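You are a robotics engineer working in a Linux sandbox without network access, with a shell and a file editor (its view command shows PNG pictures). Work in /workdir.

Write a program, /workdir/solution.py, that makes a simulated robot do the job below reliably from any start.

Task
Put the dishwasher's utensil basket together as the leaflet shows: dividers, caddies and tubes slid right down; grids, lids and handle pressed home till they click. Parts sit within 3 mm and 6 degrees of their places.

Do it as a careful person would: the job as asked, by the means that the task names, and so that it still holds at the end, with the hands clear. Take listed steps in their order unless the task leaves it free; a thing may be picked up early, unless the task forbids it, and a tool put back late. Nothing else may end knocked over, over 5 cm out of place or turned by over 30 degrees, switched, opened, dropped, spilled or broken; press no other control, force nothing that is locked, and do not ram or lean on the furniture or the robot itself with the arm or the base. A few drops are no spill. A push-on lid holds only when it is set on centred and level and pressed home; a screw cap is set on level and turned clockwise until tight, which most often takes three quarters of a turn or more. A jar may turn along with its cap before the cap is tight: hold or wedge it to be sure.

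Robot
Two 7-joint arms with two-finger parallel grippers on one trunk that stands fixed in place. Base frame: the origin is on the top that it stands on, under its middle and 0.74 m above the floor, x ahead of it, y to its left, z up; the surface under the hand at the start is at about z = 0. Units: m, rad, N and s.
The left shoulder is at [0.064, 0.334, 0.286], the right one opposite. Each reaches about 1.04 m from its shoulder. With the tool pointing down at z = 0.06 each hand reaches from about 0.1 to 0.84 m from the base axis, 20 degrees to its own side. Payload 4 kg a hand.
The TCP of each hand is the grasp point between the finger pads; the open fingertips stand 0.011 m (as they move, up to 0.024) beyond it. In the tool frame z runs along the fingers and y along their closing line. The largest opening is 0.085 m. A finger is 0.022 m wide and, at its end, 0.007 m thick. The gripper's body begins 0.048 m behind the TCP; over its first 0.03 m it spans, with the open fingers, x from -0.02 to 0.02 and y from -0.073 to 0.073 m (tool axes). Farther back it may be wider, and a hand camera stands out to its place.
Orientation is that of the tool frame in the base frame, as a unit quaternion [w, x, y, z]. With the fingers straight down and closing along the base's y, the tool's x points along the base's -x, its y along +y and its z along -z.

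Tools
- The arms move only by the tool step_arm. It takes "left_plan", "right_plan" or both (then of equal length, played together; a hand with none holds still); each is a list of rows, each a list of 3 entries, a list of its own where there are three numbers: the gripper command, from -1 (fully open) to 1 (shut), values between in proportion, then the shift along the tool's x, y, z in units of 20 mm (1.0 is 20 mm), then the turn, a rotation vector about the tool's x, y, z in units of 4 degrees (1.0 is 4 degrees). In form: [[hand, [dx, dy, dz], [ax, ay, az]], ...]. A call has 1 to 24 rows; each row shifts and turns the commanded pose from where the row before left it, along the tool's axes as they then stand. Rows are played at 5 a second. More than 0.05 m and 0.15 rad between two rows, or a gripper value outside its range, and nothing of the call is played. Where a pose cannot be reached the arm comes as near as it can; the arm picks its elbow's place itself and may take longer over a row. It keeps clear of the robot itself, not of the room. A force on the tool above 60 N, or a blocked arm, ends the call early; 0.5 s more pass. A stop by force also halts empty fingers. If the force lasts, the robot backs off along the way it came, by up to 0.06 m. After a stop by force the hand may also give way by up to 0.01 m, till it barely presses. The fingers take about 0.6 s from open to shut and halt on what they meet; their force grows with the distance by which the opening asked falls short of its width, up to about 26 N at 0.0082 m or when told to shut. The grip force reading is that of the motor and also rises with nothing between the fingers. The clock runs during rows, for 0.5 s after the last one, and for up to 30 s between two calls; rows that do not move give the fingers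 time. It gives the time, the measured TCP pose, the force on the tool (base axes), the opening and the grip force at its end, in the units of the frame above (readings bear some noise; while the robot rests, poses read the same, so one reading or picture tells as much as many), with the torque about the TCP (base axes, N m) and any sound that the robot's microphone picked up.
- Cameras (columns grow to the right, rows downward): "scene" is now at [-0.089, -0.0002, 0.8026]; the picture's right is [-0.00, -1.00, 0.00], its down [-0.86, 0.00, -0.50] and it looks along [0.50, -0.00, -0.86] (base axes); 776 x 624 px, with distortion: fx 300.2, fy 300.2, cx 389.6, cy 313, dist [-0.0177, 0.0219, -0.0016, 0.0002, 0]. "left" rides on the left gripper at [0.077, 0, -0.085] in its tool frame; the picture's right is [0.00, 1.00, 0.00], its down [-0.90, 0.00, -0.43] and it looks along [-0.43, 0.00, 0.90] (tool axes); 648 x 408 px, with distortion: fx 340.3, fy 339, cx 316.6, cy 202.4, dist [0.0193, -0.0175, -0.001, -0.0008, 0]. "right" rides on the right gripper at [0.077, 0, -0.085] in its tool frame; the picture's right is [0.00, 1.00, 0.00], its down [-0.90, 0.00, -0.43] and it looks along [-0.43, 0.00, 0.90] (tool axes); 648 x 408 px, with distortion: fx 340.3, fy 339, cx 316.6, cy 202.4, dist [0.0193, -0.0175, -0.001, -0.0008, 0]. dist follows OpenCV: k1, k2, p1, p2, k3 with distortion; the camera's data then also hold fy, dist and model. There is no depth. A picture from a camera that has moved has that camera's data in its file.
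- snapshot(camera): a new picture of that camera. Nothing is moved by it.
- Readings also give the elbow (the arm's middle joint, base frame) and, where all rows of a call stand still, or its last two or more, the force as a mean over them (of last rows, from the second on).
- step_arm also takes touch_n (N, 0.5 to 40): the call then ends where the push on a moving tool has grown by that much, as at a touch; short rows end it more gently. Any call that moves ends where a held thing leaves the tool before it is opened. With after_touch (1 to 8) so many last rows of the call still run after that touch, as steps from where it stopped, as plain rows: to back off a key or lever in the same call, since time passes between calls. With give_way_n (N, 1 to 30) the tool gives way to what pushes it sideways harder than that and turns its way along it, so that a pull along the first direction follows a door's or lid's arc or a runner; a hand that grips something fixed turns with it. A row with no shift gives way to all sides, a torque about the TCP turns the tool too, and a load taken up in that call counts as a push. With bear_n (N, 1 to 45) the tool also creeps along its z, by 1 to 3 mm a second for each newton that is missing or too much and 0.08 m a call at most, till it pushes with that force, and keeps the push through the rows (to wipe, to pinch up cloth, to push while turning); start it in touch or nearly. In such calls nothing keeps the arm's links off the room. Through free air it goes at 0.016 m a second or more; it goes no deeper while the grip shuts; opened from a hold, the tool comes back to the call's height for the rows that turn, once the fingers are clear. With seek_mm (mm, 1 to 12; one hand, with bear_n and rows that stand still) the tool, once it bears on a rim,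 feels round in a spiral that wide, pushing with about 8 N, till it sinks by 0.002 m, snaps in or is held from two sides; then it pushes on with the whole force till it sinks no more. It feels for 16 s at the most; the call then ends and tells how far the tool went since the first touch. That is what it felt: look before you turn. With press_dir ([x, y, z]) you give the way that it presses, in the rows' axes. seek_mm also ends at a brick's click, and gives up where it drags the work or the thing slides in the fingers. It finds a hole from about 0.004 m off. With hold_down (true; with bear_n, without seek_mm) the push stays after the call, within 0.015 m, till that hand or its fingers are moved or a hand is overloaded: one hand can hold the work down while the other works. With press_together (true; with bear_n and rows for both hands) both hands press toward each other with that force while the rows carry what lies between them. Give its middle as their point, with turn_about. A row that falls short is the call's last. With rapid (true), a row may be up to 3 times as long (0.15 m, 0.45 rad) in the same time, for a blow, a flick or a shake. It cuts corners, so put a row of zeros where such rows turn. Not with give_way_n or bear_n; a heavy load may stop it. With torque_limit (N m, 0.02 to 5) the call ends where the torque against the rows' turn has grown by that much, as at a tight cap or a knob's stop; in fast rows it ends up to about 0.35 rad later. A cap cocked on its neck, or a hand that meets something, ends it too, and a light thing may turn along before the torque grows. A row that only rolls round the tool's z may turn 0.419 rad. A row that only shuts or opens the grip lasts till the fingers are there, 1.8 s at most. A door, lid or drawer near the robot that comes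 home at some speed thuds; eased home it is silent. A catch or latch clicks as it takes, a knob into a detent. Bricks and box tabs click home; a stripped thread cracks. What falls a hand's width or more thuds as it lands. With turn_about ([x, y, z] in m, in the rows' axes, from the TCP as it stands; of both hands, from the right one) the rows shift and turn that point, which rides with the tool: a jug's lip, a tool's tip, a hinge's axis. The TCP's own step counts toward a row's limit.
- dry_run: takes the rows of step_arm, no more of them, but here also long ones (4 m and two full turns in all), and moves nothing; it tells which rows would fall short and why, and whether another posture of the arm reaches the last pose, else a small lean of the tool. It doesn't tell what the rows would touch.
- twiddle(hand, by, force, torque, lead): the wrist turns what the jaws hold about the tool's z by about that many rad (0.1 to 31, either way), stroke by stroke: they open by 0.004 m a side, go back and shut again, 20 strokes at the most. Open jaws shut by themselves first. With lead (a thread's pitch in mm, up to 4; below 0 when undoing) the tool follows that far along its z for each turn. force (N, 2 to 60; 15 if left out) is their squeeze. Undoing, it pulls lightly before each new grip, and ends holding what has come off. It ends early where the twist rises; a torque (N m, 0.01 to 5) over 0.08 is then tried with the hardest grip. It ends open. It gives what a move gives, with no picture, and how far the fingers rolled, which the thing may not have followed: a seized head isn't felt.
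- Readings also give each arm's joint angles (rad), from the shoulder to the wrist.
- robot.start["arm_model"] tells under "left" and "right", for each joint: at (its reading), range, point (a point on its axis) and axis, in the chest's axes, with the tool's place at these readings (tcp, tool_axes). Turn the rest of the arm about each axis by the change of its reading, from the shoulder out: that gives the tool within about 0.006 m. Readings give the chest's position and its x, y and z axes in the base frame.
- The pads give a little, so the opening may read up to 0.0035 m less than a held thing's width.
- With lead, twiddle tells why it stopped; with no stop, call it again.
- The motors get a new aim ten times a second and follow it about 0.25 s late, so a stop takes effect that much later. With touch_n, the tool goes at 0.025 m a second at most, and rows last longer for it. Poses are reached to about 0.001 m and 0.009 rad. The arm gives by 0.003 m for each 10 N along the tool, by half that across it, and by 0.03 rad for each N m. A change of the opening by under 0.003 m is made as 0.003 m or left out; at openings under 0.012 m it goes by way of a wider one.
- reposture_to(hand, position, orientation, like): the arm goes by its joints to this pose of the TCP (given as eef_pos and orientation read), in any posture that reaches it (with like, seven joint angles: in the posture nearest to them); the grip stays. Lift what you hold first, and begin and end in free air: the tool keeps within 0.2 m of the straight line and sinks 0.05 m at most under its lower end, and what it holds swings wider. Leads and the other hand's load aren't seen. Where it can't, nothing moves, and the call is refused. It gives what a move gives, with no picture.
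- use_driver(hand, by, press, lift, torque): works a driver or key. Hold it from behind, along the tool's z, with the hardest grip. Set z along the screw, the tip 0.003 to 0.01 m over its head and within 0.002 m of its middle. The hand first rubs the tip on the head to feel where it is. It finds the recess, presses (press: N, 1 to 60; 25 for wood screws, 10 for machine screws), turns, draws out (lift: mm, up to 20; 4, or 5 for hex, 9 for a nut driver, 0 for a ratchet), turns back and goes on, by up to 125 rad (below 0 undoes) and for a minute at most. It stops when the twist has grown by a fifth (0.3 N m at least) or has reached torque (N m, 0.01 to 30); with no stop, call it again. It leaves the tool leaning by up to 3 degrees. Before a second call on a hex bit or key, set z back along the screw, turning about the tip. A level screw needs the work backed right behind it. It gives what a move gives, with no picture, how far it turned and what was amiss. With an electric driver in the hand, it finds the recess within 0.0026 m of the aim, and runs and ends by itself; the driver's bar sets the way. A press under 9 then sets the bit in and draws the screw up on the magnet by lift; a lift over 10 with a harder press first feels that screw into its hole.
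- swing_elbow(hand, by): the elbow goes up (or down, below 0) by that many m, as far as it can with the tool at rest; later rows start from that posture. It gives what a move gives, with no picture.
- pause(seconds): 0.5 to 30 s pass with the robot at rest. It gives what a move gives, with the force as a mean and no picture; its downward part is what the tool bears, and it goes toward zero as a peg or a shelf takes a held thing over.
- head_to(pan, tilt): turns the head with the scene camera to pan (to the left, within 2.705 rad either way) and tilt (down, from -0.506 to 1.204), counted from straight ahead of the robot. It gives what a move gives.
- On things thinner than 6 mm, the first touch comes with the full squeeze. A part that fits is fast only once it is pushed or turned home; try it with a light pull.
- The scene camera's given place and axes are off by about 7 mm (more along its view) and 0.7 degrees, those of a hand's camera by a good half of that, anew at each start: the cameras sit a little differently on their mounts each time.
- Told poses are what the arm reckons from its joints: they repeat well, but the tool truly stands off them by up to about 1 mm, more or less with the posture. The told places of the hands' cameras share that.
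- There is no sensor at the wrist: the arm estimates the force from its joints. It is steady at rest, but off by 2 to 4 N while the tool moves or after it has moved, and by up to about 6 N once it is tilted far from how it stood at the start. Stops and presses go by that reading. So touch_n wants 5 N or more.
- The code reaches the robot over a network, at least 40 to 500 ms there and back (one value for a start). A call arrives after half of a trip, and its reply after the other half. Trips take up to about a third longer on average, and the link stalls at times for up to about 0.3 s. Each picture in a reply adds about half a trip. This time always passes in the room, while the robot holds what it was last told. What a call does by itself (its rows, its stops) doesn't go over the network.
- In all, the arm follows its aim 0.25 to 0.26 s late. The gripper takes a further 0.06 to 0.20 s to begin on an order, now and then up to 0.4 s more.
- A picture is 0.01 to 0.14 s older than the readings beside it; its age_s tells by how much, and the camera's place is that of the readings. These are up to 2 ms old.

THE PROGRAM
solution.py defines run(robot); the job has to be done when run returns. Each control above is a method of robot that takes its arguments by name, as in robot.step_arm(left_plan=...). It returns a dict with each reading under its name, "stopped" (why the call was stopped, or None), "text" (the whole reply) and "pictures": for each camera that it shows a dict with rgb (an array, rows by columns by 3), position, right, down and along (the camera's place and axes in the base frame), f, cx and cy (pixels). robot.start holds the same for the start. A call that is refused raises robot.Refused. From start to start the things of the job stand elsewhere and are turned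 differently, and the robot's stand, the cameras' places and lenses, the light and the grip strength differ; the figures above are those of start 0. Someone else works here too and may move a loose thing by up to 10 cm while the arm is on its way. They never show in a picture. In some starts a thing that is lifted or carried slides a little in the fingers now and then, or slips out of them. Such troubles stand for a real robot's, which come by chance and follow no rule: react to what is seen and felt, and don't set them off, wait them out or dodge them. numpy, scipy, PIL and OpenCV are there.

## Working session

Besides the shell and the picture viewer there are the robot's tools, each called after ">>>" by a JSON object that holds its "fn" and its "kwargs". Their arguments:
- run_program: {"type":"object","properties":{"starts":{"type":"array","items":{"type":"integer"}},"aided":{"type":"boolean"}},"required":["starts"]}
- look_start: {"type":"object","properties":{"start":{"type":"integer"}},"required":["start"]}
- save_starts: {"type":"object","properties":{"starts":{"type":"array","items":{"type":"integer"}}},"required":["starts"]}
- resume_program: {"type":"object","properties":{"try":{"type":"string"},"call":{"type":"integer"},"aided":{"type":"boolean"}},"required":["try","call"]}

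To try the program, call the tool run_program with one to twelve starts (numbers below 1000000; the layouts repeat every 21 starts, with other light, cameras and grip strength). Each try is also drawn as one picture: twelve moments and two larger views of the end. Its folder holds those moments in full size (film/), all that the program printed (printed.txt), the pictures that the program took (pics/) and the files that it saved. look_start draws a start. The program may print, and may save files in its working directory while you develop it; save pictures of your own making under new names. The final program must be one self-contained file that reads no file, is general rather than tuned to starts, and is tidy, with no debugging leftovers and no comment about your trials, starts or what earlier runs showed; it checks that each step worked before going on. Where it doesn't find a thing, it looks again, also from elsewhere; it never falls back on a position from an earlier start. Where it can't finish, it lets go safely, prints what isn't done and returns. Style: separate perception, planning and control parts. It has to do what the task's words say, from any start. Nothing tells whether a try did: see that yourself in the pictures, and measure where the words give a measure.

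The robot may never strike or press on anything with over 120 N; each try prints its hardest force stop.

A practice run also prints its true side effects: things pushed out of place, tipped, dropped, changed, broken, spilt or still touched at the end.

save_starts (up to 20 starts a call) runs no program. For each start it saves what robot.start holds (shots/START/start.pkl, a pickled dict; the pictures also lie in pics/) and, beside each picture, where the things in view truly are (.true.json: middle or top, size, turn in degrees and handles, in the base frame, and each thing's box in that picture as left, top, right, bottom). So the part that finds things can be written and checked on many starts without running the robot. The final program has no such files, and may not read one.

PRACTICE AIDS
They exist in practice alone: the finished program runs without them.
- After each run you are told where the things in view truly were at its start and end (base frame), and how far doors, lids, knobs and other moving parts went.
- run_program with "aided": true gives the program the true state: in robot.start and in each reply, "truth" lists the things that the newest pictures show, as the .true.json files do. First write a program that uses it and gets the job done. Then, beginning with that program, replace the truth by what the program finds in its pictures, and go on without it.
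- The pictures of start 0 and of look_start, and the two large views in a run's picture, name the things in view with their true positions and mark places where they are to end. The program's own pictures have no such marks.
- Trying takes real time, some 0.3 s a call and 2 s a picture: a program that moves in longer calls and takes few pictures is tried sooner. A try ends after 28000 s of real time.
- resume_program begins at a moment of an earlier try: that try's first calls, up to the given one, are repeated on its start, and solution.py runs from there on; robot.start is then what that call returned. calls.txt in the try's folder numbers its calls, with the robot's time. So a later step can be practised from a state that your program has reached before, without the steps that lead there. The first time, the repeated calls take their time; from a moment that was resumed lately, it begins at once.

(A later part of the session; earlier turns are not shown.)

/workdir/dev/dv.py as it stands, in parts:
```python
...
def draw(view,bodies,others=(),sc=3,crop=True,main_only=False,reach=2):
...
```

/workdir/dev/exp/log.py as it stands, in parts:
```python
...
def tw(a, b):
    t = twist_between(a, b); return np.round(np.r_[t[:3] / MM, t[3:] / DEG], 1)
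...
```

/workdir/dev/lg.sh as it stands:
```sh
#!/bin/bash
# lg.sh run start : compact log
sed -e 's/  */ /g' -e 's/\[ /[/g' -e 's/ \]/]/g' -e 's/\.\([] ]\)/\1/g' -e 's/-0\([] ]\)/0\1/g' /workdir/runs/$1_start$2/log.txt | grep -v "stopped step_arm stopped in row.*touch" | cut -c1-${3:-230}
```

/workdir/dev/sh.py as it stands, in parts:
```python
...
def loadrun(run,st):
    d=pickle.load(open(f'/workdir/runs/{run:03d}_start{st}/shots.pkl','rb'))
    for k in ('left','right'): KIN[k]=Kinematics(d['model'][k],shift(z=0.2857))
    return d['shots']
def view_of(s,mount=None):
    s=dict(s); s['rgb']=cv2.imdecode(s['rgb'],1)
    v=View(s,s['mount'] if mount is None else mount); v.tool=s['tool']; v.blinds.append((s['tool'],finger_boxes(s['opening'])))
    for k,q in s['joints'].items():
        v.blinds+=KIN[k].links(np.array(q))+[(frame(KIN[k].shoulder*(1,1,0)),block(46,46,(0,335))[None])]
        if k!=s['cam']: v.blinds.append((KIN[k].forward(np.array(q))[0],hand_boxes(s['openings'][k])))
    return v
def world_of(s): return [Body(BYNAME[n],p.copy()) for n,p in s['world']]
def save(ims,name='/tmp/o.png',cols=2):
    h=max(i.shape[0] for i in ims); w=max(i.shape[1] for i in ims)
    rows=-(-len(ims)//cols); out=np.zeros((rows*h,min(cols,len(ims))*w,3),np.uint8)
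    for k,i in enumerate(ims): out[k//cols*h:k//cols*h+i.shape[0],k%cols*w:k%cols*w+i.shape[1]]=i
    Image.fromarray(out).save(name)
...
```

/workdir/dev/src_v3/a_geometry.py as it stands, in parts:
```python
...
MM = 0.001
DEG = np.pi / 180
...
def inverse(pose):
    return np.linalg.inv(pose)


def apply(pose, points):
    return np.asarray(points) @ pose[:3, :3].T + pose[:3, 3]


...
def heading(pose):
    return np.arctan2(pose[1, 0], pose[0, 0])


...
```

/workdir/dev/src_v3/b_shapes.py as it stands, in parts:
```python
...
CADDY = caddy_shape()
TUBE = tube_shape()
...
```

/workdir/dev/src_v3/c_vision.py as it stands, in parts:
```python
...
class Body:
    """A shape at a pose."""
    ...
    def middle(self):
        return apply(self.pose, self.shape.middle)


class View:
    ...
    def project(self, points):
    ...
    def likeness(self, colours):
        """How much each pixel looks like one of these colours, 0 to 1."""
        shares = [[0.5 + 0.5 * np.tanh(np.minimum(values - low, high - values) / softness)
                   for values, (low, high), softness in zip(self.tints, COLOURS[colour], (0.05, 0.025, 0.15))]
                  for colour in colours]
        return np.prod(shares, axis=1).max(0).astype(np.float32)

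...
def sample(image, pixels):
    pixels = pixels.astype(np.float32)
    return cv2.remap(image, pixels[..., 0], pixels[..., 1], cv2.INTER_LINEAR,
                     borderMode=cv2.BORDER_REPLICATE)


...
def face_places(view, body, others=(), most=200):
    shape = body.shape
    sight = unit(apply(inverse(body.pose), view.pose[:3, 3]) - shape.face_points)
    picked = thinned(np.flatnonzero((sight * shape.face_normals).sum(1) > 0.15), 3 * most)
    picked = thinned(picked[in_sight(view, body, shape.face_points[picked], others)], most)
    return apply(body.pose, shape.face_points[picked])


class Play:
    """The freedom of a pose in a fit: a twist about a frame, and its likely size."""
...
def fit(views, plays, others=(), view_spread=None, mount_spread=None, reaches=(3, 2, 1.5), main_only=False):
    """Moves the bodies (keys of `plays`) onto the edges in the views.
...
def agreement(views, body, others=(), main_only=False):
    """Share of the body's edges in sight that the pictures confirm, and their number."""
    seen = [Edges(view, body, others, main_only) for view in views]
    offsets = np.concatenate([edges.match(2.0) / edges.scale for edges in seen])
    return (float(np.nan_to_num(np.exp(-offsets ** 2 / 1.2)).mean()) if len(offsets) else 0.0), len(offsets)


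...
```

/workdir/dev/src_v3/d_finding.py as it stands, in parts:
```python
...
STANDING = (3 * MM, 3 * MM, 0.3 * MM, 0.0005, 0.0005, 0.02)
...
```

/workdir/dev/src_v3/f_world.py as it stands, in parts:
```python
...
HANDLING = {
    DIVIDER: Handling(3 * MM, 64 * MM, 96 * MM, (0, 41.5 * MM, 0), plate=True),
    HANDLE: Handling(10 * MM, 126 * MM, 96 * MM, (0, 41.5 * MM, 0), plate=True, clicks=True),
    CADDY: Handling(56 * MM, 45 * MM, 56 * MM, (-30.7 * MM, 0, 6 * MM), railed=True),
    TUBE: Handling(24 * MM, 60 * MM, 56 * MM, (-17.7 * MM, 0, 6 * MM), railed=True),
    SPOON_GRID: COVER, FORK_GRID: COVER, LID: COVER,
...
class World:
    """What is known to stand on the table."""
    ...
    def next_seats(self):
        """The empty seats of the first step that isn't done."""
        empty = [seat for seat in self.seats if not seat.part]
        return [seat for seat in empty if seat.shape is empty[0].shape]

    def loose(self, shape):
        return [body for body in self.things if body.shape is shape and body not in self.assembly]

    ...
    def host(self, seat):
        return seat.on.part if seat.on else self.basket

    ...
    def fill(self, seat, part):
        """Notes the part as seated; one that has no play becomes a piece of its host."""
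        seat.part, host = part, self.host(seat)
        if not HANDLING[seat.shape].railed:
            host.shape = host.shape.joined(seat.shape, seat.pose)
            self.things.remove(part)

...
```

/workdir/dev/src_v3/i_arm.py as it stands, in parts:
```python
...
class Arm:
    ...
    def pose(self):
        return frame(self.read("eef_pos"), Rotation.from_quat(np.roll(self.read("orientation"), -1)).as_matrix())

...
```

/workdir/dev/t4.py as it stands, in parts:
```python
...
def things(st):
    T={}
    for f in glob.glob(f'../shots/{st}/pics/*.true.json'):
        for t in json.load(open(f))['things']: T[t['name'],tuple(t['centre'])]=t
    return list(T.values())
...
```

```bash
cd /workdir/dev; cat sh.py; ./lg.sh 015 8 200 | sed -n '/c382 /,/p104/p' | head -60
```

```text
"""helpers for the run shots"""
from dv import *
from h_ways import *
import glob
BYNAME={s.name:s for s in (BASKET,DIVIDER,HANDLE,CADDY,TUBE,SPOON_GRID,FORK_GRID,LID,TRAY,LEAFLET)}
KIN={}
def loadrun(run,st):
    d=pickle.load(open(f'/workdir/runs/{run:03d}_start{st}/shots.pkl','rb'))
    for k in ('left','right'): KIN[k]=Kinematics(d['model'][k],shift(z=0.2857))
    return d['shots']
def view_of(s,mount=None):
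    s=dict(s); s['rgb']=cv2.imdecode(s['rgb'],1)
    v=View(s,s['mount'] if mount is None else mount); v.tool=s['tool']; v.blinds.append((s['tool'],finger_boxes(s['opening'])))
    for k,q in s['joints'].items():
        v.blinds+=KIN[k].links(np.array(q))+[(frame(KIN[k].shoulder*(1,1,0)),block(46,46,(0,335))[None])]
        if k!=s['cam']: v.blinds.append((KIN[k].forward(np.array(q))[0],hand_boxes(s['openings'][k])))
    return v
def world_of(s): return [Body(BYNAME[n],p.copy()) for n,p in s['world']]
def save(ims,name='/tmp/o.png',cols=2):
    h=max(i.shape[0] for i in ims); w=max(i.shape[1] for i in ims)
    rows=-(-len(ims)//cols); out=np.zeros((rows*h,min(cols,len(ims))*w,3),np.uint8)
    for k,i in enumerate(ims): out[k//cols*h:k//cols*h+i.shape[0],k%cols*w:k%cols*w+i.shape[1]]=i
    Image.fromarray(out).save(name)
if __name__=='__main__':
    sh=loadrun(int(sys.argv[1]),int(sys.argv[2])); ims=[]
    for k in eval(sys.argv[3]):
        im=np.ascontiguousarray(cv2.imdecode(sh[k]['rgb'],1)[::-1,::-1]); cv2.putText(im,f"p{k} {sh[k]['cam']} {sh[k]['t']:.0f}s",(5,20),0,0.6,(255,0,0),2); ims.append(im)
    save(ims,cols=int(sys.argv[4]) if len(sys.argv)>4 else 2)
 785.7 c382 p85 == caddy left from [0.266 0.06 0.036] seat lean 0 cost 0.0
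 797.2 c388 p86 see caddy 0.82 [1 -1.9 -0.4 0.2 0.3 0.1] truth[0.5, -0.2, 0.8, 0.2] tilt 0
 799.8 c391 p87 see caddy 0.83 [-0.1 -0.1 -0.3 0 0 0] truth[0.4, -0.3, 0.6, 0.2] tilt 0
 805.9 c394 p87 gripped 0.056 [-0.1 0.2 -0.2 -0.1 -0.2 0.1]
 807.1 c395 p87 -> seat [-0.135 0 0] 180 0.0
 811.9 c397 p87 route right 2
 819.3 c399 p87 watcher [0.35 0.18 0.22]
 821.9 c403 p89 work [0.78 0.73] held [0.3 -0.3 0.3 -0.1 0.4 0] host [0.6 -0.2 -0.2 0 0 0]
 829.5 c408 p91 work [0.78 0.71] held [-0.1 -0.4 0.3 -0.1 0 0] host [0.2 0.1 0.3 0 0 -0.1]
 829.5 c408 p91 miss [-2.8 0.9 0.2 -0.1 -0.1 0.1]
 834.2 c413 p93 work [0.79 0.7] held [0 -0.3 0.2 -0.1 0.1 -0.1] host [0 0.1 0 0 0 0.1]
 834.2 c413 p93 miss [0.2 0.3 0.1 -0.1 -0.2 0.1]
 838.2 c414 p93 entry None [-1.1 -0.7 50.7 -0.1 -0.3 0]
 844.3 c416 p93 down -0.3 [-0.9 1.3 0.6]
 850.2 c422 p95 seat 0.71 [0.1 0.2 0 0.1 0 0.1] truth[0.1, -0.2, 0.5, 0.6] tilt 0
 850.2 c422 p95 == caddy lid right from [0.36 -0.259 0.017] seat lean 1 cost 0.0
 851.7 c423 p95 route left 2
 876.1 c430 p96 see caddy lid 0.69 [-0.3 0.5 0.5 0.4 0.6 -0.1] truth[0.1, -0.6, 0.3, -0.2] tilt 0
 881.7 c433 p96 gripped 0.0061 [-0.2 0.4 -0.3 0.1 0.1 0.1]
 882.9 c434 p96 -> seat [0 0 0.062] 0 0.0
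 894.5 c437 p96 route left 2
 901.9 c439 p96 watcher [0.31 0.07 0.22]
 904.4 c443 p98 work [0.77 0.75] held [-0.9 -0.4 -0.6 0.1 0.3 0.1] host [-0.3 -1 0 -0.2 -0.1 0]
 911.5 c448 p100 work [0.78 0.69] held [-0.5 -0.4 -0.1 -0.1 -0.1 0.1] host [-0.7 -3.7 0.3 0 0 1.4]
 911.5 c448 p100 miss [-3.3 1.9 0.5 0.1 0 -1.5]
 916.0 c453 p102 work [0.79 0.53] held [-0.3 -0.3 -0.9 0 0.8 0.1] host [0.9 -0.3 -0.4 0 0 -0.8]
 916.0 c453 p102 miss [-0.5 -0.5 1.1 -0.2 0.4 0.8]
 920.2 c454 p102 entry stopped in row 11 (right hand) [-0.7 -1.7 8.2 -0.1 -0.2 0.8]
 923.8 c459 p104 work [0.79 0.52] held [-0.4 -0.3 -0.9 0.1 0.8 0.1] host [0.8 0.5 0 0 0 0.1]
```

```bash
cd /workdir/dev; cat dv.py mock.py; cat > v1.py <<'E'
from sh import *
sh=loadrun(15,8); ims=[]
for k in (97,98,99,100,101,102):
    s=sh[k]; v=view_of(s); w=world_of(sh[k+2])
    im=v.rgb.copy()
    ims.append(np.ascontiguousarray(im[::-1,::-1]))
    print(k,s['cam'],[ (t['name'],np.round(t['centre'],4),t['yaw']) for t in s['truth'] if 'side caddy' in t['name']], [ (np.round(b.middle,4),round(heading(b.pose)/DEG,1)) for b in w if b.shape is CADDY])
save(ims)
E
python3 v1.py
```

```text
import sys,pickle,time; sys.path.insert(0,'/workdir/dev/src')
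from d_finding import *
from PIL import Image
from meas import sheet, rect
np.set_printoptions(suppress=True,linewidth=160,precision=2)
def quatR(q): return Rotation.from_quat([q[1],q[2],q[3],q[0]]).as_matrix()
def tool(s): return frame(s['eef_pos'],quatR(s['orientation']))
def blinds0(s): return [(tool(s),finger_boxes(s['opening']))]
def draw(view,bodies,others=(),sc=3,crop=True,main_only=False,reach=2):
    im=cv2.resize(view.rgb,None,fx=sc,fy=sc,interpolation=cv2.INTER_CUBIC); allp=[]
    for b in bodies:
        e=Edges(view,b,[*others,*bodies],main_only,most=3000); o=e.match(reach); allp.append(e.pixels)
        for p,n,d in zip(e.pixels,e.across,o):
            t=n[::-1]*(1,-1)*0.8
            col=(0,0,255) if np.isnan(d) else (0,255,0) if abs(d)<0.6 else (255,0,0)
            cv2.line(im,tuple(np.round(((p-t+.5)*sc-.5)*16).astype(int)),tuple(np.round(((p+t+.5)*sc-.5)*16).astype(int)),col,1,cv2.LINE_AA,4)
    allp=np.concatenate(allp) if allp else []
    if crop and len(allp):
        lo=np.maximum((allp.min(0)-12)*sc,0).astype(int); hi=((allp.max(0)+12)*sc).astype(int); im=im[lo[1]:hi[1],lo[0]:hi[0]]
    return np.ascontiguousarray(im[::-1,::-1])
def tw(a,b): 
    t=twist_between(a,b); return np.r_[t[:3]/MM,t[3:]/DEG]
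from sh import *
class MockArm:
    def __init__(s,name,shot):
        s.name=name; s.kinematics=KIN[name]; s.joints=np.array(shot['joints'][name]); s.opening=shot['openings'][name]; s.load=None; s.grip=None
        s.pose=s.aim=s.kinematics.forward(s.joints)[0]
        s.camera=frame((0.077,0,-0.085),squared_up(np.column_stack([[0,1,0],[-0.9,0,-0.43],[-0.43,0,0.9]])))
    @property
    def held(s): return inverse(s.grip.pose)
def mock(shot):
    w=World(); w.things=world_of(shot); w.basket=w.things[0]
    sp=Space(w,[MockArm(n,shot) for n in ('left','right')]); sp.unknown=[]
    return w,sp,Planner(w,sp)
def why(sp,arm,poses,opening,without):
    obs=sp.obstacles(arm,without,parked=True); j=None
    for n,pose in enumerate(poses):
        j=arm.kinematics.solve(pose,j)
        if j is None: return f'no ik at {n}'
        for i,s in enumerate(arm_solids(arm,j,opening)):
            for k,o in enumerate(obs+[base_solid(arm)]*(i>1)):
                if s.meets(o): return f'pose {n} solid {i} obstacle {k}/{len(obs)} at {np.round((o.low+o.high)/2,2)} sep {s.gap(o)*1e3:.1f}'
    return 'ok'
97 right [('side caddy', array([0.45, 0.03, 0.04]), -91.0), ('side caddy', array([0.46, 0.29, 0.04]), 88.0)] [(array([0.45, 0.03, 0.03]), np.float64(-91.5)), (array([0.46, 0.29, 0.04]), np.float64(88.6))]
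98 left [('side caddy', array([0.45, 0.03, 0.04]), -91.0), ('side caddy', array([0.46, 0.29, 0.04]), 88.0)] [(array([0.45, 0.03, 0.03]), np.float64(-91.5)), (array([0.46, 0.29, 0.04]), np.float64(88.6))]
99 right [('side caddy', array([0.45, 0.03, 0.04]), -91.0), ('side caddy', array([0.46, 0.29, 0.04]), 88.0)] [(array([0.45, 0.02, 0.04]), np.float64(-90.1)), (array([0.46, 0.29, 0.04]), np.float64(88.6))]
100 left [('side caddy', array([0.45, 0.03, 0.04]), -91.0), ('side caddy', array([0.46, 0.29, 0.04]), 88.0)] [(array([0.45, 0.02, 0.04]), np.float64(-90.1)), (array([0.46, 0.29, 0.04]), np.float64(88.6))]
101 right [('side caddy', array([0.45, 0.03, 0.04]), -91.0), ('side caddy', array([0.46, 0.29, 0.04]), 88.0)] [(array([0.45, 0.02, 0.03]), np.float64(-90.8)), (array([0.46, 0.29, 0.04]), np.float64(88.6))]
102 left [('side caddy', array([0.45, 0.03, 0.04]), -91.0), ('side caddy', array([0.46, 0.29, 0.04]), 88.0)] [(array([0.45, 0.02, 0.03]), np.float64(-90.8)), (array([0.46, 0.29, 0.04]), np.float64(88.6))]
```

View /tmp/o.png

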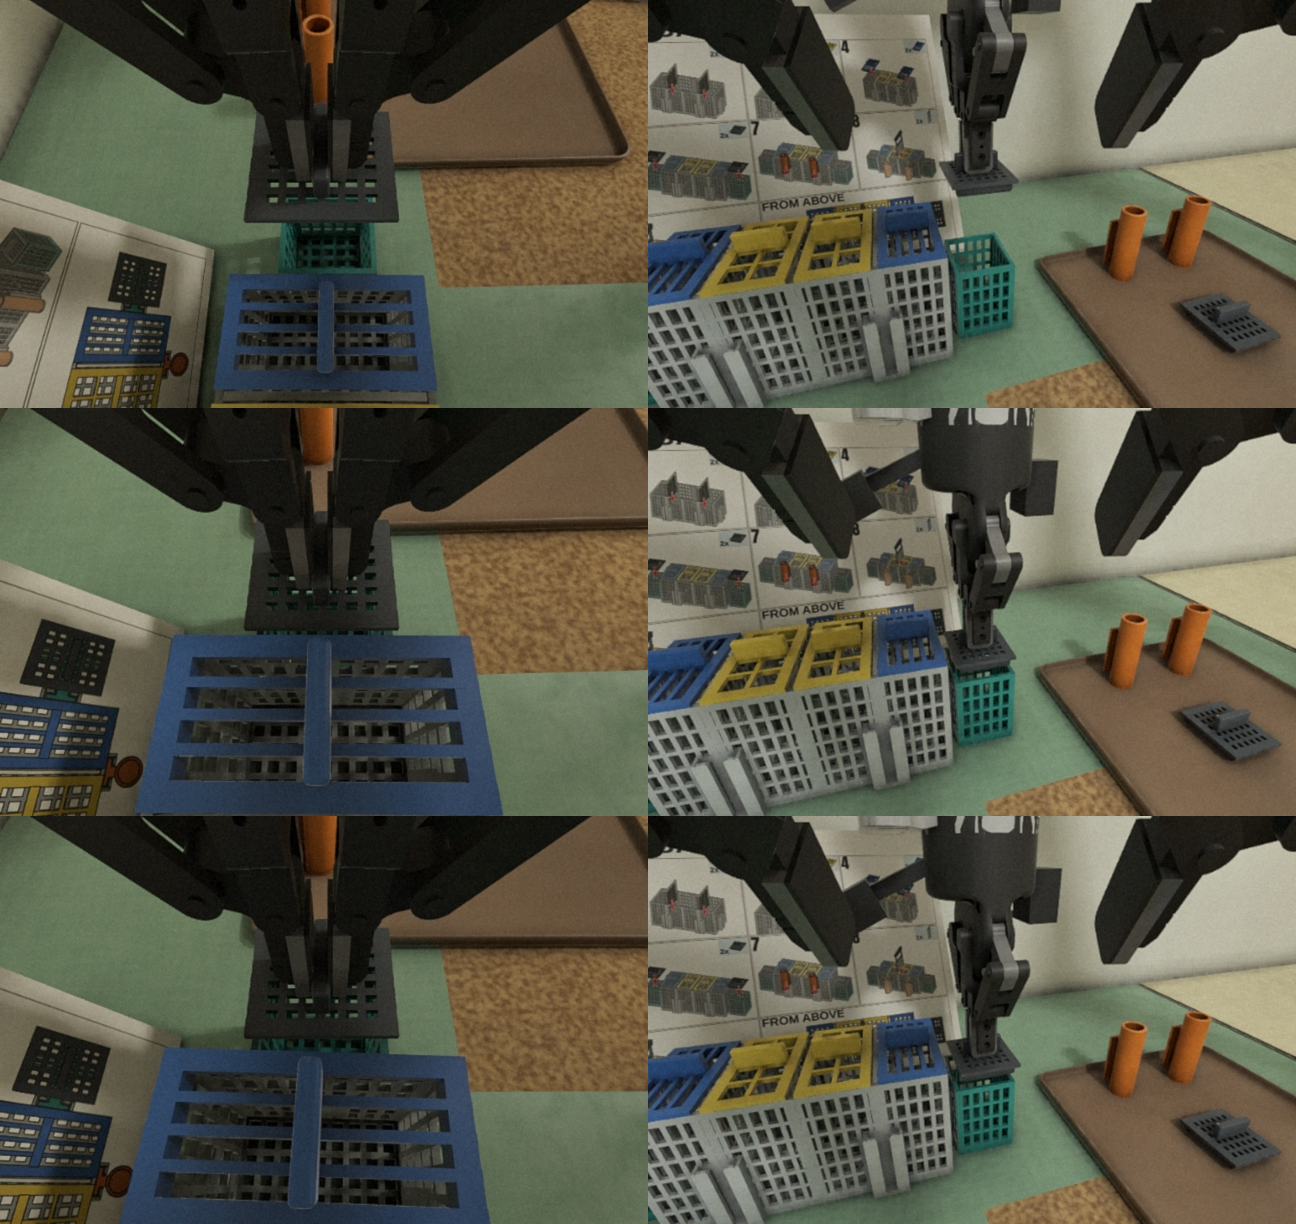

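```bash
cd /workdir/dev; cat > v1.py <<'E'
from sh import *
sh=loadrun(15,8); ims=[]
np.set_printoptions(precision=4)
for k in (97,99,101):
    vs=[view_of(sh[k]),view_of(sh[k+1])]; w=world_of(sh[k]); w2=world_of(sh[k+2])
    for W in (w,w2):
        cad=min([b for b in W if b.shape is CADDY],key=lambda b:b.middle[1])
        print(k,cad.middle,[t['centre'] for t in sh[k]['truth'] if 'side caddy' in t['name']][0],[agreement([v],cad,W) for v in vs], [agreement([v],W[0],W) for v in vs])
        ims.append(draw(vs[1],[cad],W,sc=4))
save(ims,cols=6)
E
python3 v1.py; ./lg.sh 015 8 200 | grep mount
```

```text
97 [0.4493 0.0282 0.0347] [0.448, 0.028, 0.035] [(0.40060670071009774, 162), (0.5100347746670293, 408)] [(0.37077009442507763, 395), (0.2862595226029971, 900)]
97 [0.4489 0.0274 0.0348] [0.448, 0.028, 0.035] [(0.6387800660990962, 35), (0.30508468819926876, 294)] [(0.37077009442507763, 395), (0.2862595226029971, 900)]
99 [0.4489 0.0274 0.0348] [0.448, 0.028, 0.035] [(0.34713805995908287, 37), (0.3346964448834385, 294)] [(0.4572684090584893, 383), (0.29024370679548284, 900)]
99 [0.4481 0.0236 0.0351] [0.448, 0.028, 0.035] [(0.44804312745231495, 54), (0.31851476452217914, 318)] [(0.4572684090584893, 383), (0.29024370679548284, 900)]
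101 [0.4481 0.0236 0.0351] [0.448, 0.028, 0.035] [(0.5017949574529247, 53), (0.3131544835650791, 318)] [(0.5248020666943691, 360), (0.28868998906373877, 900)]
101 [0.4491 0.0233 0.0346] [0.448, 0.028, 0.035] [(0.548492800259457, 64), (0.3245766486171832, 324)] [(0.5248020666943691, 360), (0.28868998906373877, 900)]
 118.1 c39 p12 mount right 3 [-3.1 5.7 -2 0 0 0.2]
 150.1 c53 p16 mount left 4 [-1.6 2.8 0.6 0.1 0.1 0.4]
```

View /tmp/o.png

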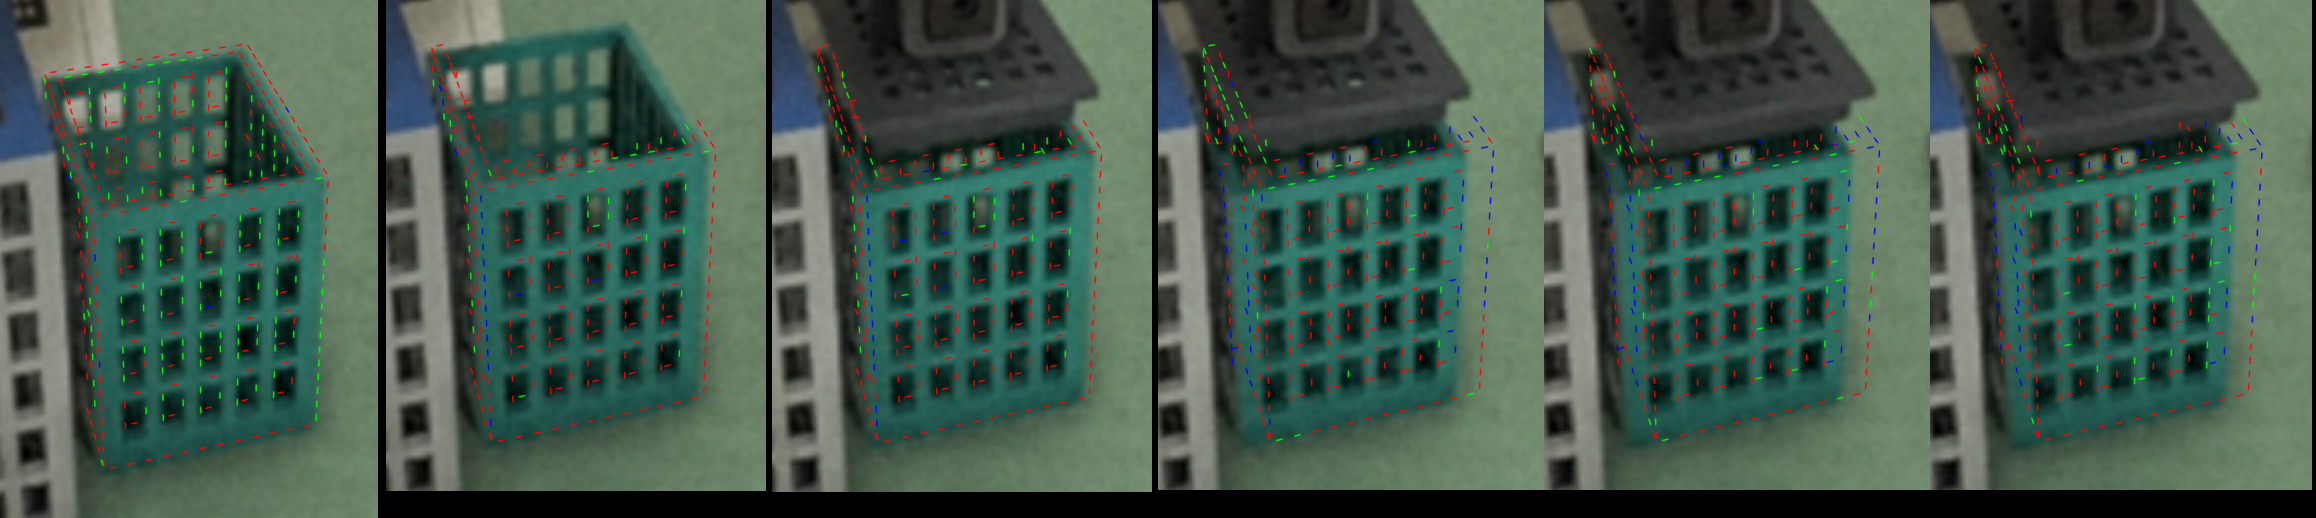

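```bash
cd /workdir/dev; grep -h mount ../runs/01[345]*/log.txt | cut -c15-; cat > v2.py <<'E'
from sh import *
from f_world import *
np.set_printoptions(precision=1)
def full_world(s):
    w=World(); w.things=world_of(s); w.basket=w.things[0]
    for seat,f in zip(w.seats,s['seats']):
        if f:
            if HANDLING[seat.shape].railed:
                seat.part=min([b for b in w.things if b.shape.name==seat.shape.name],key=lambda b:np.linalg.norm(b.pose[:3,3]-(w.basket.pose@seat.pose)[:3,3]))
            else:
                p=Body(seat.shape,w.host(seat).pose@seat.pose); w.things.append(p); w.fill(seat,p)
    return w
if __name__=='__main__':
  sh=loadrun(15,int(sys.argv[1])); last=-10
  for k in range(17,len(sh)-1):
    a,b=sh[k],sh[k+1]
    if a['load'] and b['cam']!=a['cam'] and k>last+6:
        last=k
        w=full_world(a); vs=[view_of(a),view_of(b)]; before=[v.pose for v in vs]; p0=w.basket.pose
        ag=[agreement([v],w.basket,w.things)[0] for v in vs]
        fit(vs,{w.basket:Play(p0,STANDING)},w.things[1:],[(0.1*MM,)*3+(0.0003,)*3,(2*MM,)*3+(0.006,)*3],reaches=(3,3,2,1.5))
        m=w.basket.middle
        e=apply(vs[1].pose@inverse(before[1]),m)-m
        print(k,a['load'],a['cam'],np.round(ag,2).tolist(),np.round([agreement([v],w.basket,w.things)[0] for v in vs],2).tolist(),'basket',tw(p0,w.basket.pose),'cam',tw(np.eye(4),inverse(before[1])@vs[1].pose),'at basket',e/MM)
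E
python3 v2.py 8;  python3 v2.py 4
```

```text
 mount right 4 [ 1.1  0.7  4.   0.2 -0.3 -0.5]
 mount left 4 [ 1.7 -2.1  4.1 -0.1  0.1  0.4]
 mount right 4 [ 4.   0.8 -1.5  0.  -0.1 -0.1]
 mount left 4 [ 0.7 -3.  -5.5  0.3  0.   0.3]
 mount right 4 [ 3.5 -0.4  8.9  0.3  0.3  0.4]
 mount left 4 [ 0.7 -1.3 -4.6 -0.1 -0.1 -0.2]
 mount right 3 [ 5.1 -0.3 -4.1 -0.   0.5 -0.2]
 mount left 4 [-1.1  3.4  2.1  0.2  0.3 -0.1]
 mount right 3 [-0.7 -2.  -8.8  0.   0.2  0.3]
 mount left 4 [ 5.8  1.4 -4.6 -0.2  0.3  0.2]
 mount right 3 [ 4.9 -0.1 -4.2  0.   0.5 -0.3]
 mount left 4 [-1.   3.4  2.1  0.2  0.2 -0.1]
 mount right 3 [-4.8 -0.2 -6.4  0.   0.3 -0. ]
 mount left 4 [ 2.8  1.   1.   0.2 -0.  -0.4]
 mount right 3 [-1.  -2.1 -8.9 -0.   0.2  0.2]
 mount left 4 [ 5.8  1.6 -4.4 -0.1  0.3  0.2]
 mount right 3 [-0.8 -0.   3.1  0.1  0.2 -0.1]
 mount left 4 [ 0.1 -0.   0.  -0.   0.1 -0. ]
 mount right 3 [ 1.4 -3.4 -1.4 -0.1 -0.1 -0. ]
 mount left 4 [ 0.8 -0.8  4.9 -0.   0.2  0.4]
 mount right 3 [-3.1  5.4 -1.9 -0.   0.   0.2]
 mount left 4 [-1.5  2.7  0.7  0.1  0.1  0.4]
 mount right 3 [ 5.2 -0.2 -4.1  0.   0.4 -0.2]
 mount left 4 [-1.1  3.5  2.2  0.2  0.2 -0.1]
 mount right 3 [-4.5 -0.4 -6.3  0.   0.3 -0. ]
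 mount left 4 [ 2.9  1.   1.   0.2 -0.1 -0.4]
 mount right 3 [-0.6 -0.1  3.   0.   0.1 -0.1]
 mount left 4 [ 0.1 -0.3 -0.1 -0.1  0.1 -0.1]
 mount right 3 [-3.1  5.7 -2.  -0.  -0.   0.2]
 mount left 4 [-1.6  2.8  0.6  0.1  0.1  0.4]
18 divider left [0.74, 0.56] [0.77, 0.67] basket [-0.2  0.3  0.   0.   0.  -0. ] cam [-1.   1.7  1.7  0.1  0.3 -0.1] at basket [-0.6  1.5  0. ]
27 divider left [0.66, 0.57] [0.76, 0.7] basket [ 0.5 -0.1  0.2  0.   0.   0.2] cam [-1.   1.6  1.1  0.1  0.2 -0.1] at basket [0.2 1.  0.5]
38 spoon grid right [0.44, 0.36] [0.81, 0.75] basket [ 0.9 -0.5 -0.   0.   0.  -0.4] cam [-0.9 -0.   0.  -0.2 -0.2  0.1] at basket [ 0.8 -2.1  0.7]
47 spoon grid right [0.52, 0.38] [0.8, 0.72] basket [-1.   0.  -0.1 -0.   0.   0.2] cam [-0.6 -0.2  1.1 -0.2 -0.2  0.1] at basket [ 1.6 -1.7  0.1]
56 fork grid right [0.59, 0.32] [0.78, 0.7] basket [ 0.2  0.6  0.4  0.   0.  -0.2] cam [-1.  -0.1  0.4 -0.3 -0.2  0.2] at basket [ 1.8 -1.9  0.7]
65 fork grid left [0.52, 0.4] [0.8, 0.69] basket [-1.1  0.   0.1 -0.   0.   0.5] cam [-0.5  0.1 -0.  -0.2  0.3 -0.2] at basket [0.2 1.1 0.7]
76 caddy left [0.51, 0.47] [0.74, 0.74] basket [ 0.2  0.4 -0.2  0.   0.  -0. ] cam [-0.2  0.4  1.6 -0.1  0.  -0.2] at basket [1.7 0.8 0.2]
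88 caddy left [0.74, 0.4] [0.81, 0.71] basket [ 1.  -0.  -0.   0.   0.   0.1] cam [-0.5 -0.1  0.6 -0.2  0.2 -0.2] at basket [1.  1.1 0.3]
97 caddy lid right [0.4, 0.28] [0.78, 0.75] basket [ 0.5 -0.9 -0.  -0.   0.  -0.4] cam [-0.5 -0.2  1.3 -0.3 -0.2  0.2] at basket [ 2.1 -2.1  0.5]
105 caddy lid right [0.41, 0.28] [0.76, 0.74] basket [ 0.9 -0.8  0.1 -0.   0.  -0.4] cam [-0.2 -0.1  1.6 -0.3 -0.2  0.2] at basket [ 2.6 -1.9  0.5]
113 caddy lid right [0.4, 0.29] [0.81, 0.75] basket [ 0.7 -1.   0.2 -0.   0.  -0.4] cam [-0.5 -0.   1.4 -0.3 -0.2  0.2] at basket [ 2.4 -2.2  0.6]
121 caddy lid right [0.38, 0.28] [0.81, 0.74] basket [ 0.6 -0.9  0.1 -0.  -0.  -0.4] cam [-0.4 -0.2  1.3 -0.3 -0.2  0.2] at basket [ 2.3 -2.1  0.5]
129 caddy lid right [0.39, 0.29] [0.82, 0.75] basket [ 0.7 -0.9  0.2 -0.  -0.  -0.4] cam [-0.3 -0.1  1.4 -0.3 -0.2  0.2] at basket [ 2.4 -2.   0.6]
137 caddy lid right [0.3, 0.42] [0.8, 0.77] basket [ 1.4 -1.3  0.2 -0.   0.  -0.2] cam [-0.2  0.1  1.5 -0.3 -0.3  0.2] at basket [ 2.6 -2.   0.6]
145 caddy lid right [0.29, 0.44] [0.78, 0.77] basket [ 1.2 -1.2  0.2 -0.  -0.  -0.2] cam [-0.3  0.   1.5 -0.3 -0.2  0.2] at basket [ 2.4 -2.   0.6]
153 caddy lid right [0.25, 0.44] [0.76, 0.77] basket [ 1.2 -1.4  0.2 -0.   0.  -0.2] cam [-0.4  0.1  1.4 -0.3 -0.3  0.2] at basket [ 2.4 -2.1  0.6]
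165 caddy lid right [0.27, 0.33] [0.79, 0.77] basket [ 1.3 -1.   0.2 -0.   0.  -0.4] cam [-0.3  0.1  1.4 -0.3 -0.2  0.2] at basket [ 2.4 -2.   0.6]
177 caddy lid left [0.25, 0.37] [0.86, 0.56] basket [ 1.9 -1.2  0.1  0.  -0.   0.3] cam [ 0.6  1.3 -0.8  0.  -0.  -0.1] at basket [-0.3  0.1  1.7]
186 tube right [0.22, 0.44] [0.74, 0.72] basket [ 1.8 -2.3  0.1 -0.   0.  -0.2] cam [ 0.4  0.4  1.1 -0.  -0.1  0.3] at basket [ 0.4 -1.4  0.2]
197 tube right [0.51, 0.57] [0.75, 0.66] basket [-0.4 -0.5  0.3 -0.   0.  -0.4] cam [-0.4  0.3  0.8 -0.1  0.1  0.3] at basket [ 0.2 -1.2  0.6]
211 handle left [0.53, 0.42] [0.74, 0.8] basket [ 1.7  0.1  0.3 -0.  -0.  -0.9] cam [-0.9  0.1  1.7 -0.1  0.2 -0.2] at basket [ 0.1  2.2 -0.1]
18 divider left [0.76, 0.54] [0.79, 0.7] basket [0.1 0.2 0.  0.  0.  0. ] cam [0.4 0.6 0.6 0.  0.  0.1] at basket [-0.8  0.6  0.1]
26 divider left [0.8, 0.55] [0.81, 0.7] basket [-0.   0.1 -0.1  0.   0.  -0.1] cam [ 0.6  0.6  0.7  0.1 -0.   0.2] at basket [-0.8  0.5 -0.2]
33 divider left [0.78, 0.51] [0.8, 0.72] basket [-0.1  0.1 -0.1  0.  -0.  -0.1] cam [0.5 0.7 0.3 0.1 0.1 0.1] at basket [-1.1  0.2  0.2]
40 spoon grid right [0.39, 0.62] [0.84, 0.78] basket [ 0.9  0.5 -0.1  0.  -0.   0. ] cam [ 0.1  0.5  0.7 -0.  -0.  -0.1] at basket [ 1.  -0.2  0.1]
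49 spoon grid right [0.67, 0.66] [0.75, 0.78] basket [ 0.  -0.4  0.2 -0.  -0.  -0.1] cam [ 0.1  0.7  0.9 -0.  -0.1 -0. ] at basket [ 1.1 -0.6  0.3]
58 fork grid left [0.32, 0.55] [0.81, 0.76] basket [-0.9  0.8 -0.1  0.   0.   0. ] cam [ 0.7 -0.5 -0.2  0.  -0.1 -0. ] at basket [-0.6 -0.  -0.6]
69 fork grid left [0.37, 0.39] [0.83, 0.72] basket [-0.1 -1.3  0.1  0.  -0.  -0.1] cam [ 0.4 -0.4 -0.5 -0.   0.  -0. ] at basket [-0.6 -0.1  0.1]
78 caddy left [0.21, 0.47] [0.43, 0.76] basket [ 0.6 -1.6 -0.2  0.  -0.   0. ] cam [-2.  -0.8 -1.3  0.1 -0.2 -0. ] at basket [ 0.4 -3.7 -0.9]
89 caddy left [0.77, 0.6] [0.82, 0.74] basket [-0.6 -0.1  0.   0.   0.  -0.2] cam [ 0.5 -0.8 -0.6 -0.1 -0.1  0.1] at basket [-0.8 -0.4 -0.3]
98 caddy lid right [0.42, 0.73] [0.77, 0.79] basket [ 1.7 -0.5 -0.2  0.  -0.   0. ] cam [ 0.4  0.3  1.5 -0.  -0.1  0. ] at basket [ 1.5 -0.4 -0.6]
107 caddy lid left [0.77, 0.55] [0.8, 0.76] basket [-0.1  0.2  0.1 -0.  -0.  -0.2] cam [ 0.4 -0.7 -0.2 -0.1 -0.   0.1] at basket [-0.6  0.1 -0.4]
116 tube right [0.37, 0.62] [0.74, 0.74] basket [ 1.3 -0.7  0.2 -0.   0.  -0.1] cam [ 0.7  0.7  0.   0.1 -0.  -0.1] at basket [ 0.6 -0.1  0.3]
125 tube right [0.63, 0.66] [0.75, 0.75] basket [-0.4 -0.2  0.2 -0.  -0.  -0.1] cam [ 1.2 -0.2  0.6 -0.1 -0.1 -0. ] at basket [ 0.6 -0.7 -0.1]
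145 handle left [0.58, 0.61] [0.76, 0.78] basket [ 0.6  0.6  0.3 -0.   0.  -0.3] cam [ 0.9 -0.   0.4 -0.1  0.   0. ] at basket [-1.   0.7  0.1]
```

```bash
cd /workdir/dev; cat > v3.py <<'E'
from v2 import *
ims=[]
for st,k in ((4,129),(8,203),(6,121)):
    sh=loadrun(15,st)
    while sh[k-1]['load'] is None: k-=1
    a,b=sh[k],sh[k+1]; print(k,a['cam'],a['load'],sh[k-1]['load'])
    w=full_world(a); vs=[view_of(a),view_of(b)]
    fit(vs,{w.basket:Play(w.basket.pose,STANDING)},w.things[1:],[(0.1*MM,)*3+(0.0003,)*3,(2*MM,)*3+(0.006,)*3],reaches=(3,3,2,1.5))
    part=min(w.loose(TUBE),key=lambda t:np.linalg.norm(t.middle-w.basket.middle))
    seat=min(w.next_seats(),key=lambda s:np.linalg.norm((w.basket.pose@s.pose)[:3,3]-part.pose[:3,3]))
    part.pose=w.basket.pose@seat.pose
    for v in vs:
        ims.append(draw(v,[part],w.things,sc=4)); pl=face_places(v,part,w.things)
        print(agreement([v],part,w.things),len(pl),sample(v.likeness(('orange',)),v.project(pl)[None])[0].mean(), [np.quantile(sample(t,v.project(pl)[None])[0],[.1,.5,.9]).round(2).tolist() for t in v.tints])
save(ims,cols=6)
E
python3 v3.py
```

```text
128 left None tube
(0.26199172553270267, 100) 66 0.18397968 [[-0.08, -0.06, 0.86], [-0.0, 0.15, 0.16], [3.82, 4.67, 4.8]]
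(0.648669217765563, 50) 2 0.006450142 [[0.33, 0.38, 0.43], [0.01, 0.04, 0.08], [4.28, 4.4, 4.51]]
202 left None tube
(0.44826483609961754, 83) 41 0.18602736 [[-0.12, -0.05, 0.74], [-0.04, 0.06, 0.16], [3.5, 4.33, 4.63]]
(0.6807588113435313, 56) 1 0.017479295 [[0.51, 0.51, 0.51], [0.0, 0.0, 0.0], [4.18, 4.18, 4.18]]
120 left None tube
(0.26426161353802136, 108) 69 0.11551858 [[-0.1, -0.09, 0.67], [0.01, 0.16, 0.17], [3.81, 4.73, 4.85]]
(0.5562767920274264, 51) 1 0.0 [[0.09, 0.09, 0.09], [0.04, 0.04, 0.04], [4.66, 4.66, 4.66]]
```

View /tmp/o.png

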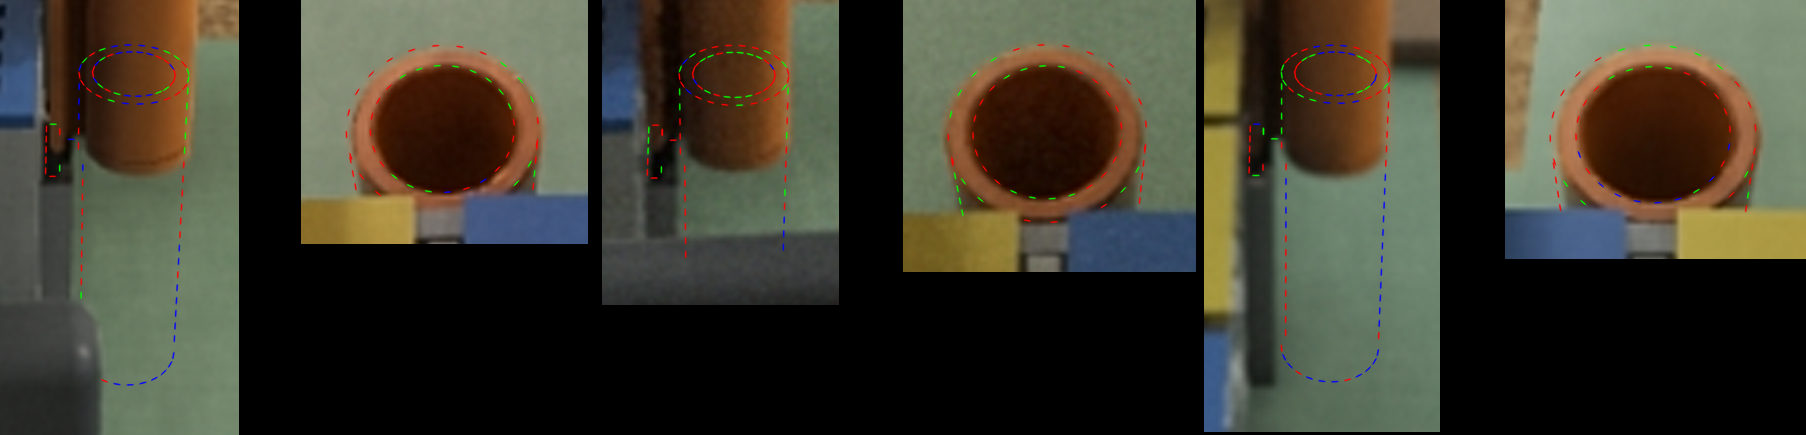

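```bash
cd /workdir/dev; sed -i "s/while sh\[k-1\]\['load'\] is None: k-=1/while sh[k-2]['load'] is None: k-=1/" v3.py; python3 v3.py
```

```text
129 right None None
(0.5591891582411059, 50) 1 1.7257094e-05 [[0.29, 0.29, 0.29], [0.08, 0.08, 0.08], [4.54, 4.54, 4.54]]
(0.40669924198134244, 103) 65 0.48466456 [[0.37, 0.64, 0.97], [-0.05, 0.03, 0.05], [3.68, 4.13, 4.72]]
203 right None None
(0.6953024047617209, 56) 1 0.058307 [[0.52, 0.52, 0.52], [0.0, 0.0, 0.0], [4.19, 4.19, 4.19]]
(0.5653031467160406, 85) 41 0.32263824 [[-0.1, 0.5, 0.94], [-0.06, -0.02, 0.05], [3.63, 4.06, 4.65]]
121 right None None
(0.5510918757781381, 51) 1 0.0 [[0.1, 0.1, 0.1], [0.04, 0.04, 0.04], [4.66, 4.66, 4.66]]
(0.5949222758783121, 108) 69 0.39328557 [[0.28, 0.56, 0.93], [-0.04, 0.02, 0.05], [3.66, 4.03, 4.71]]
```

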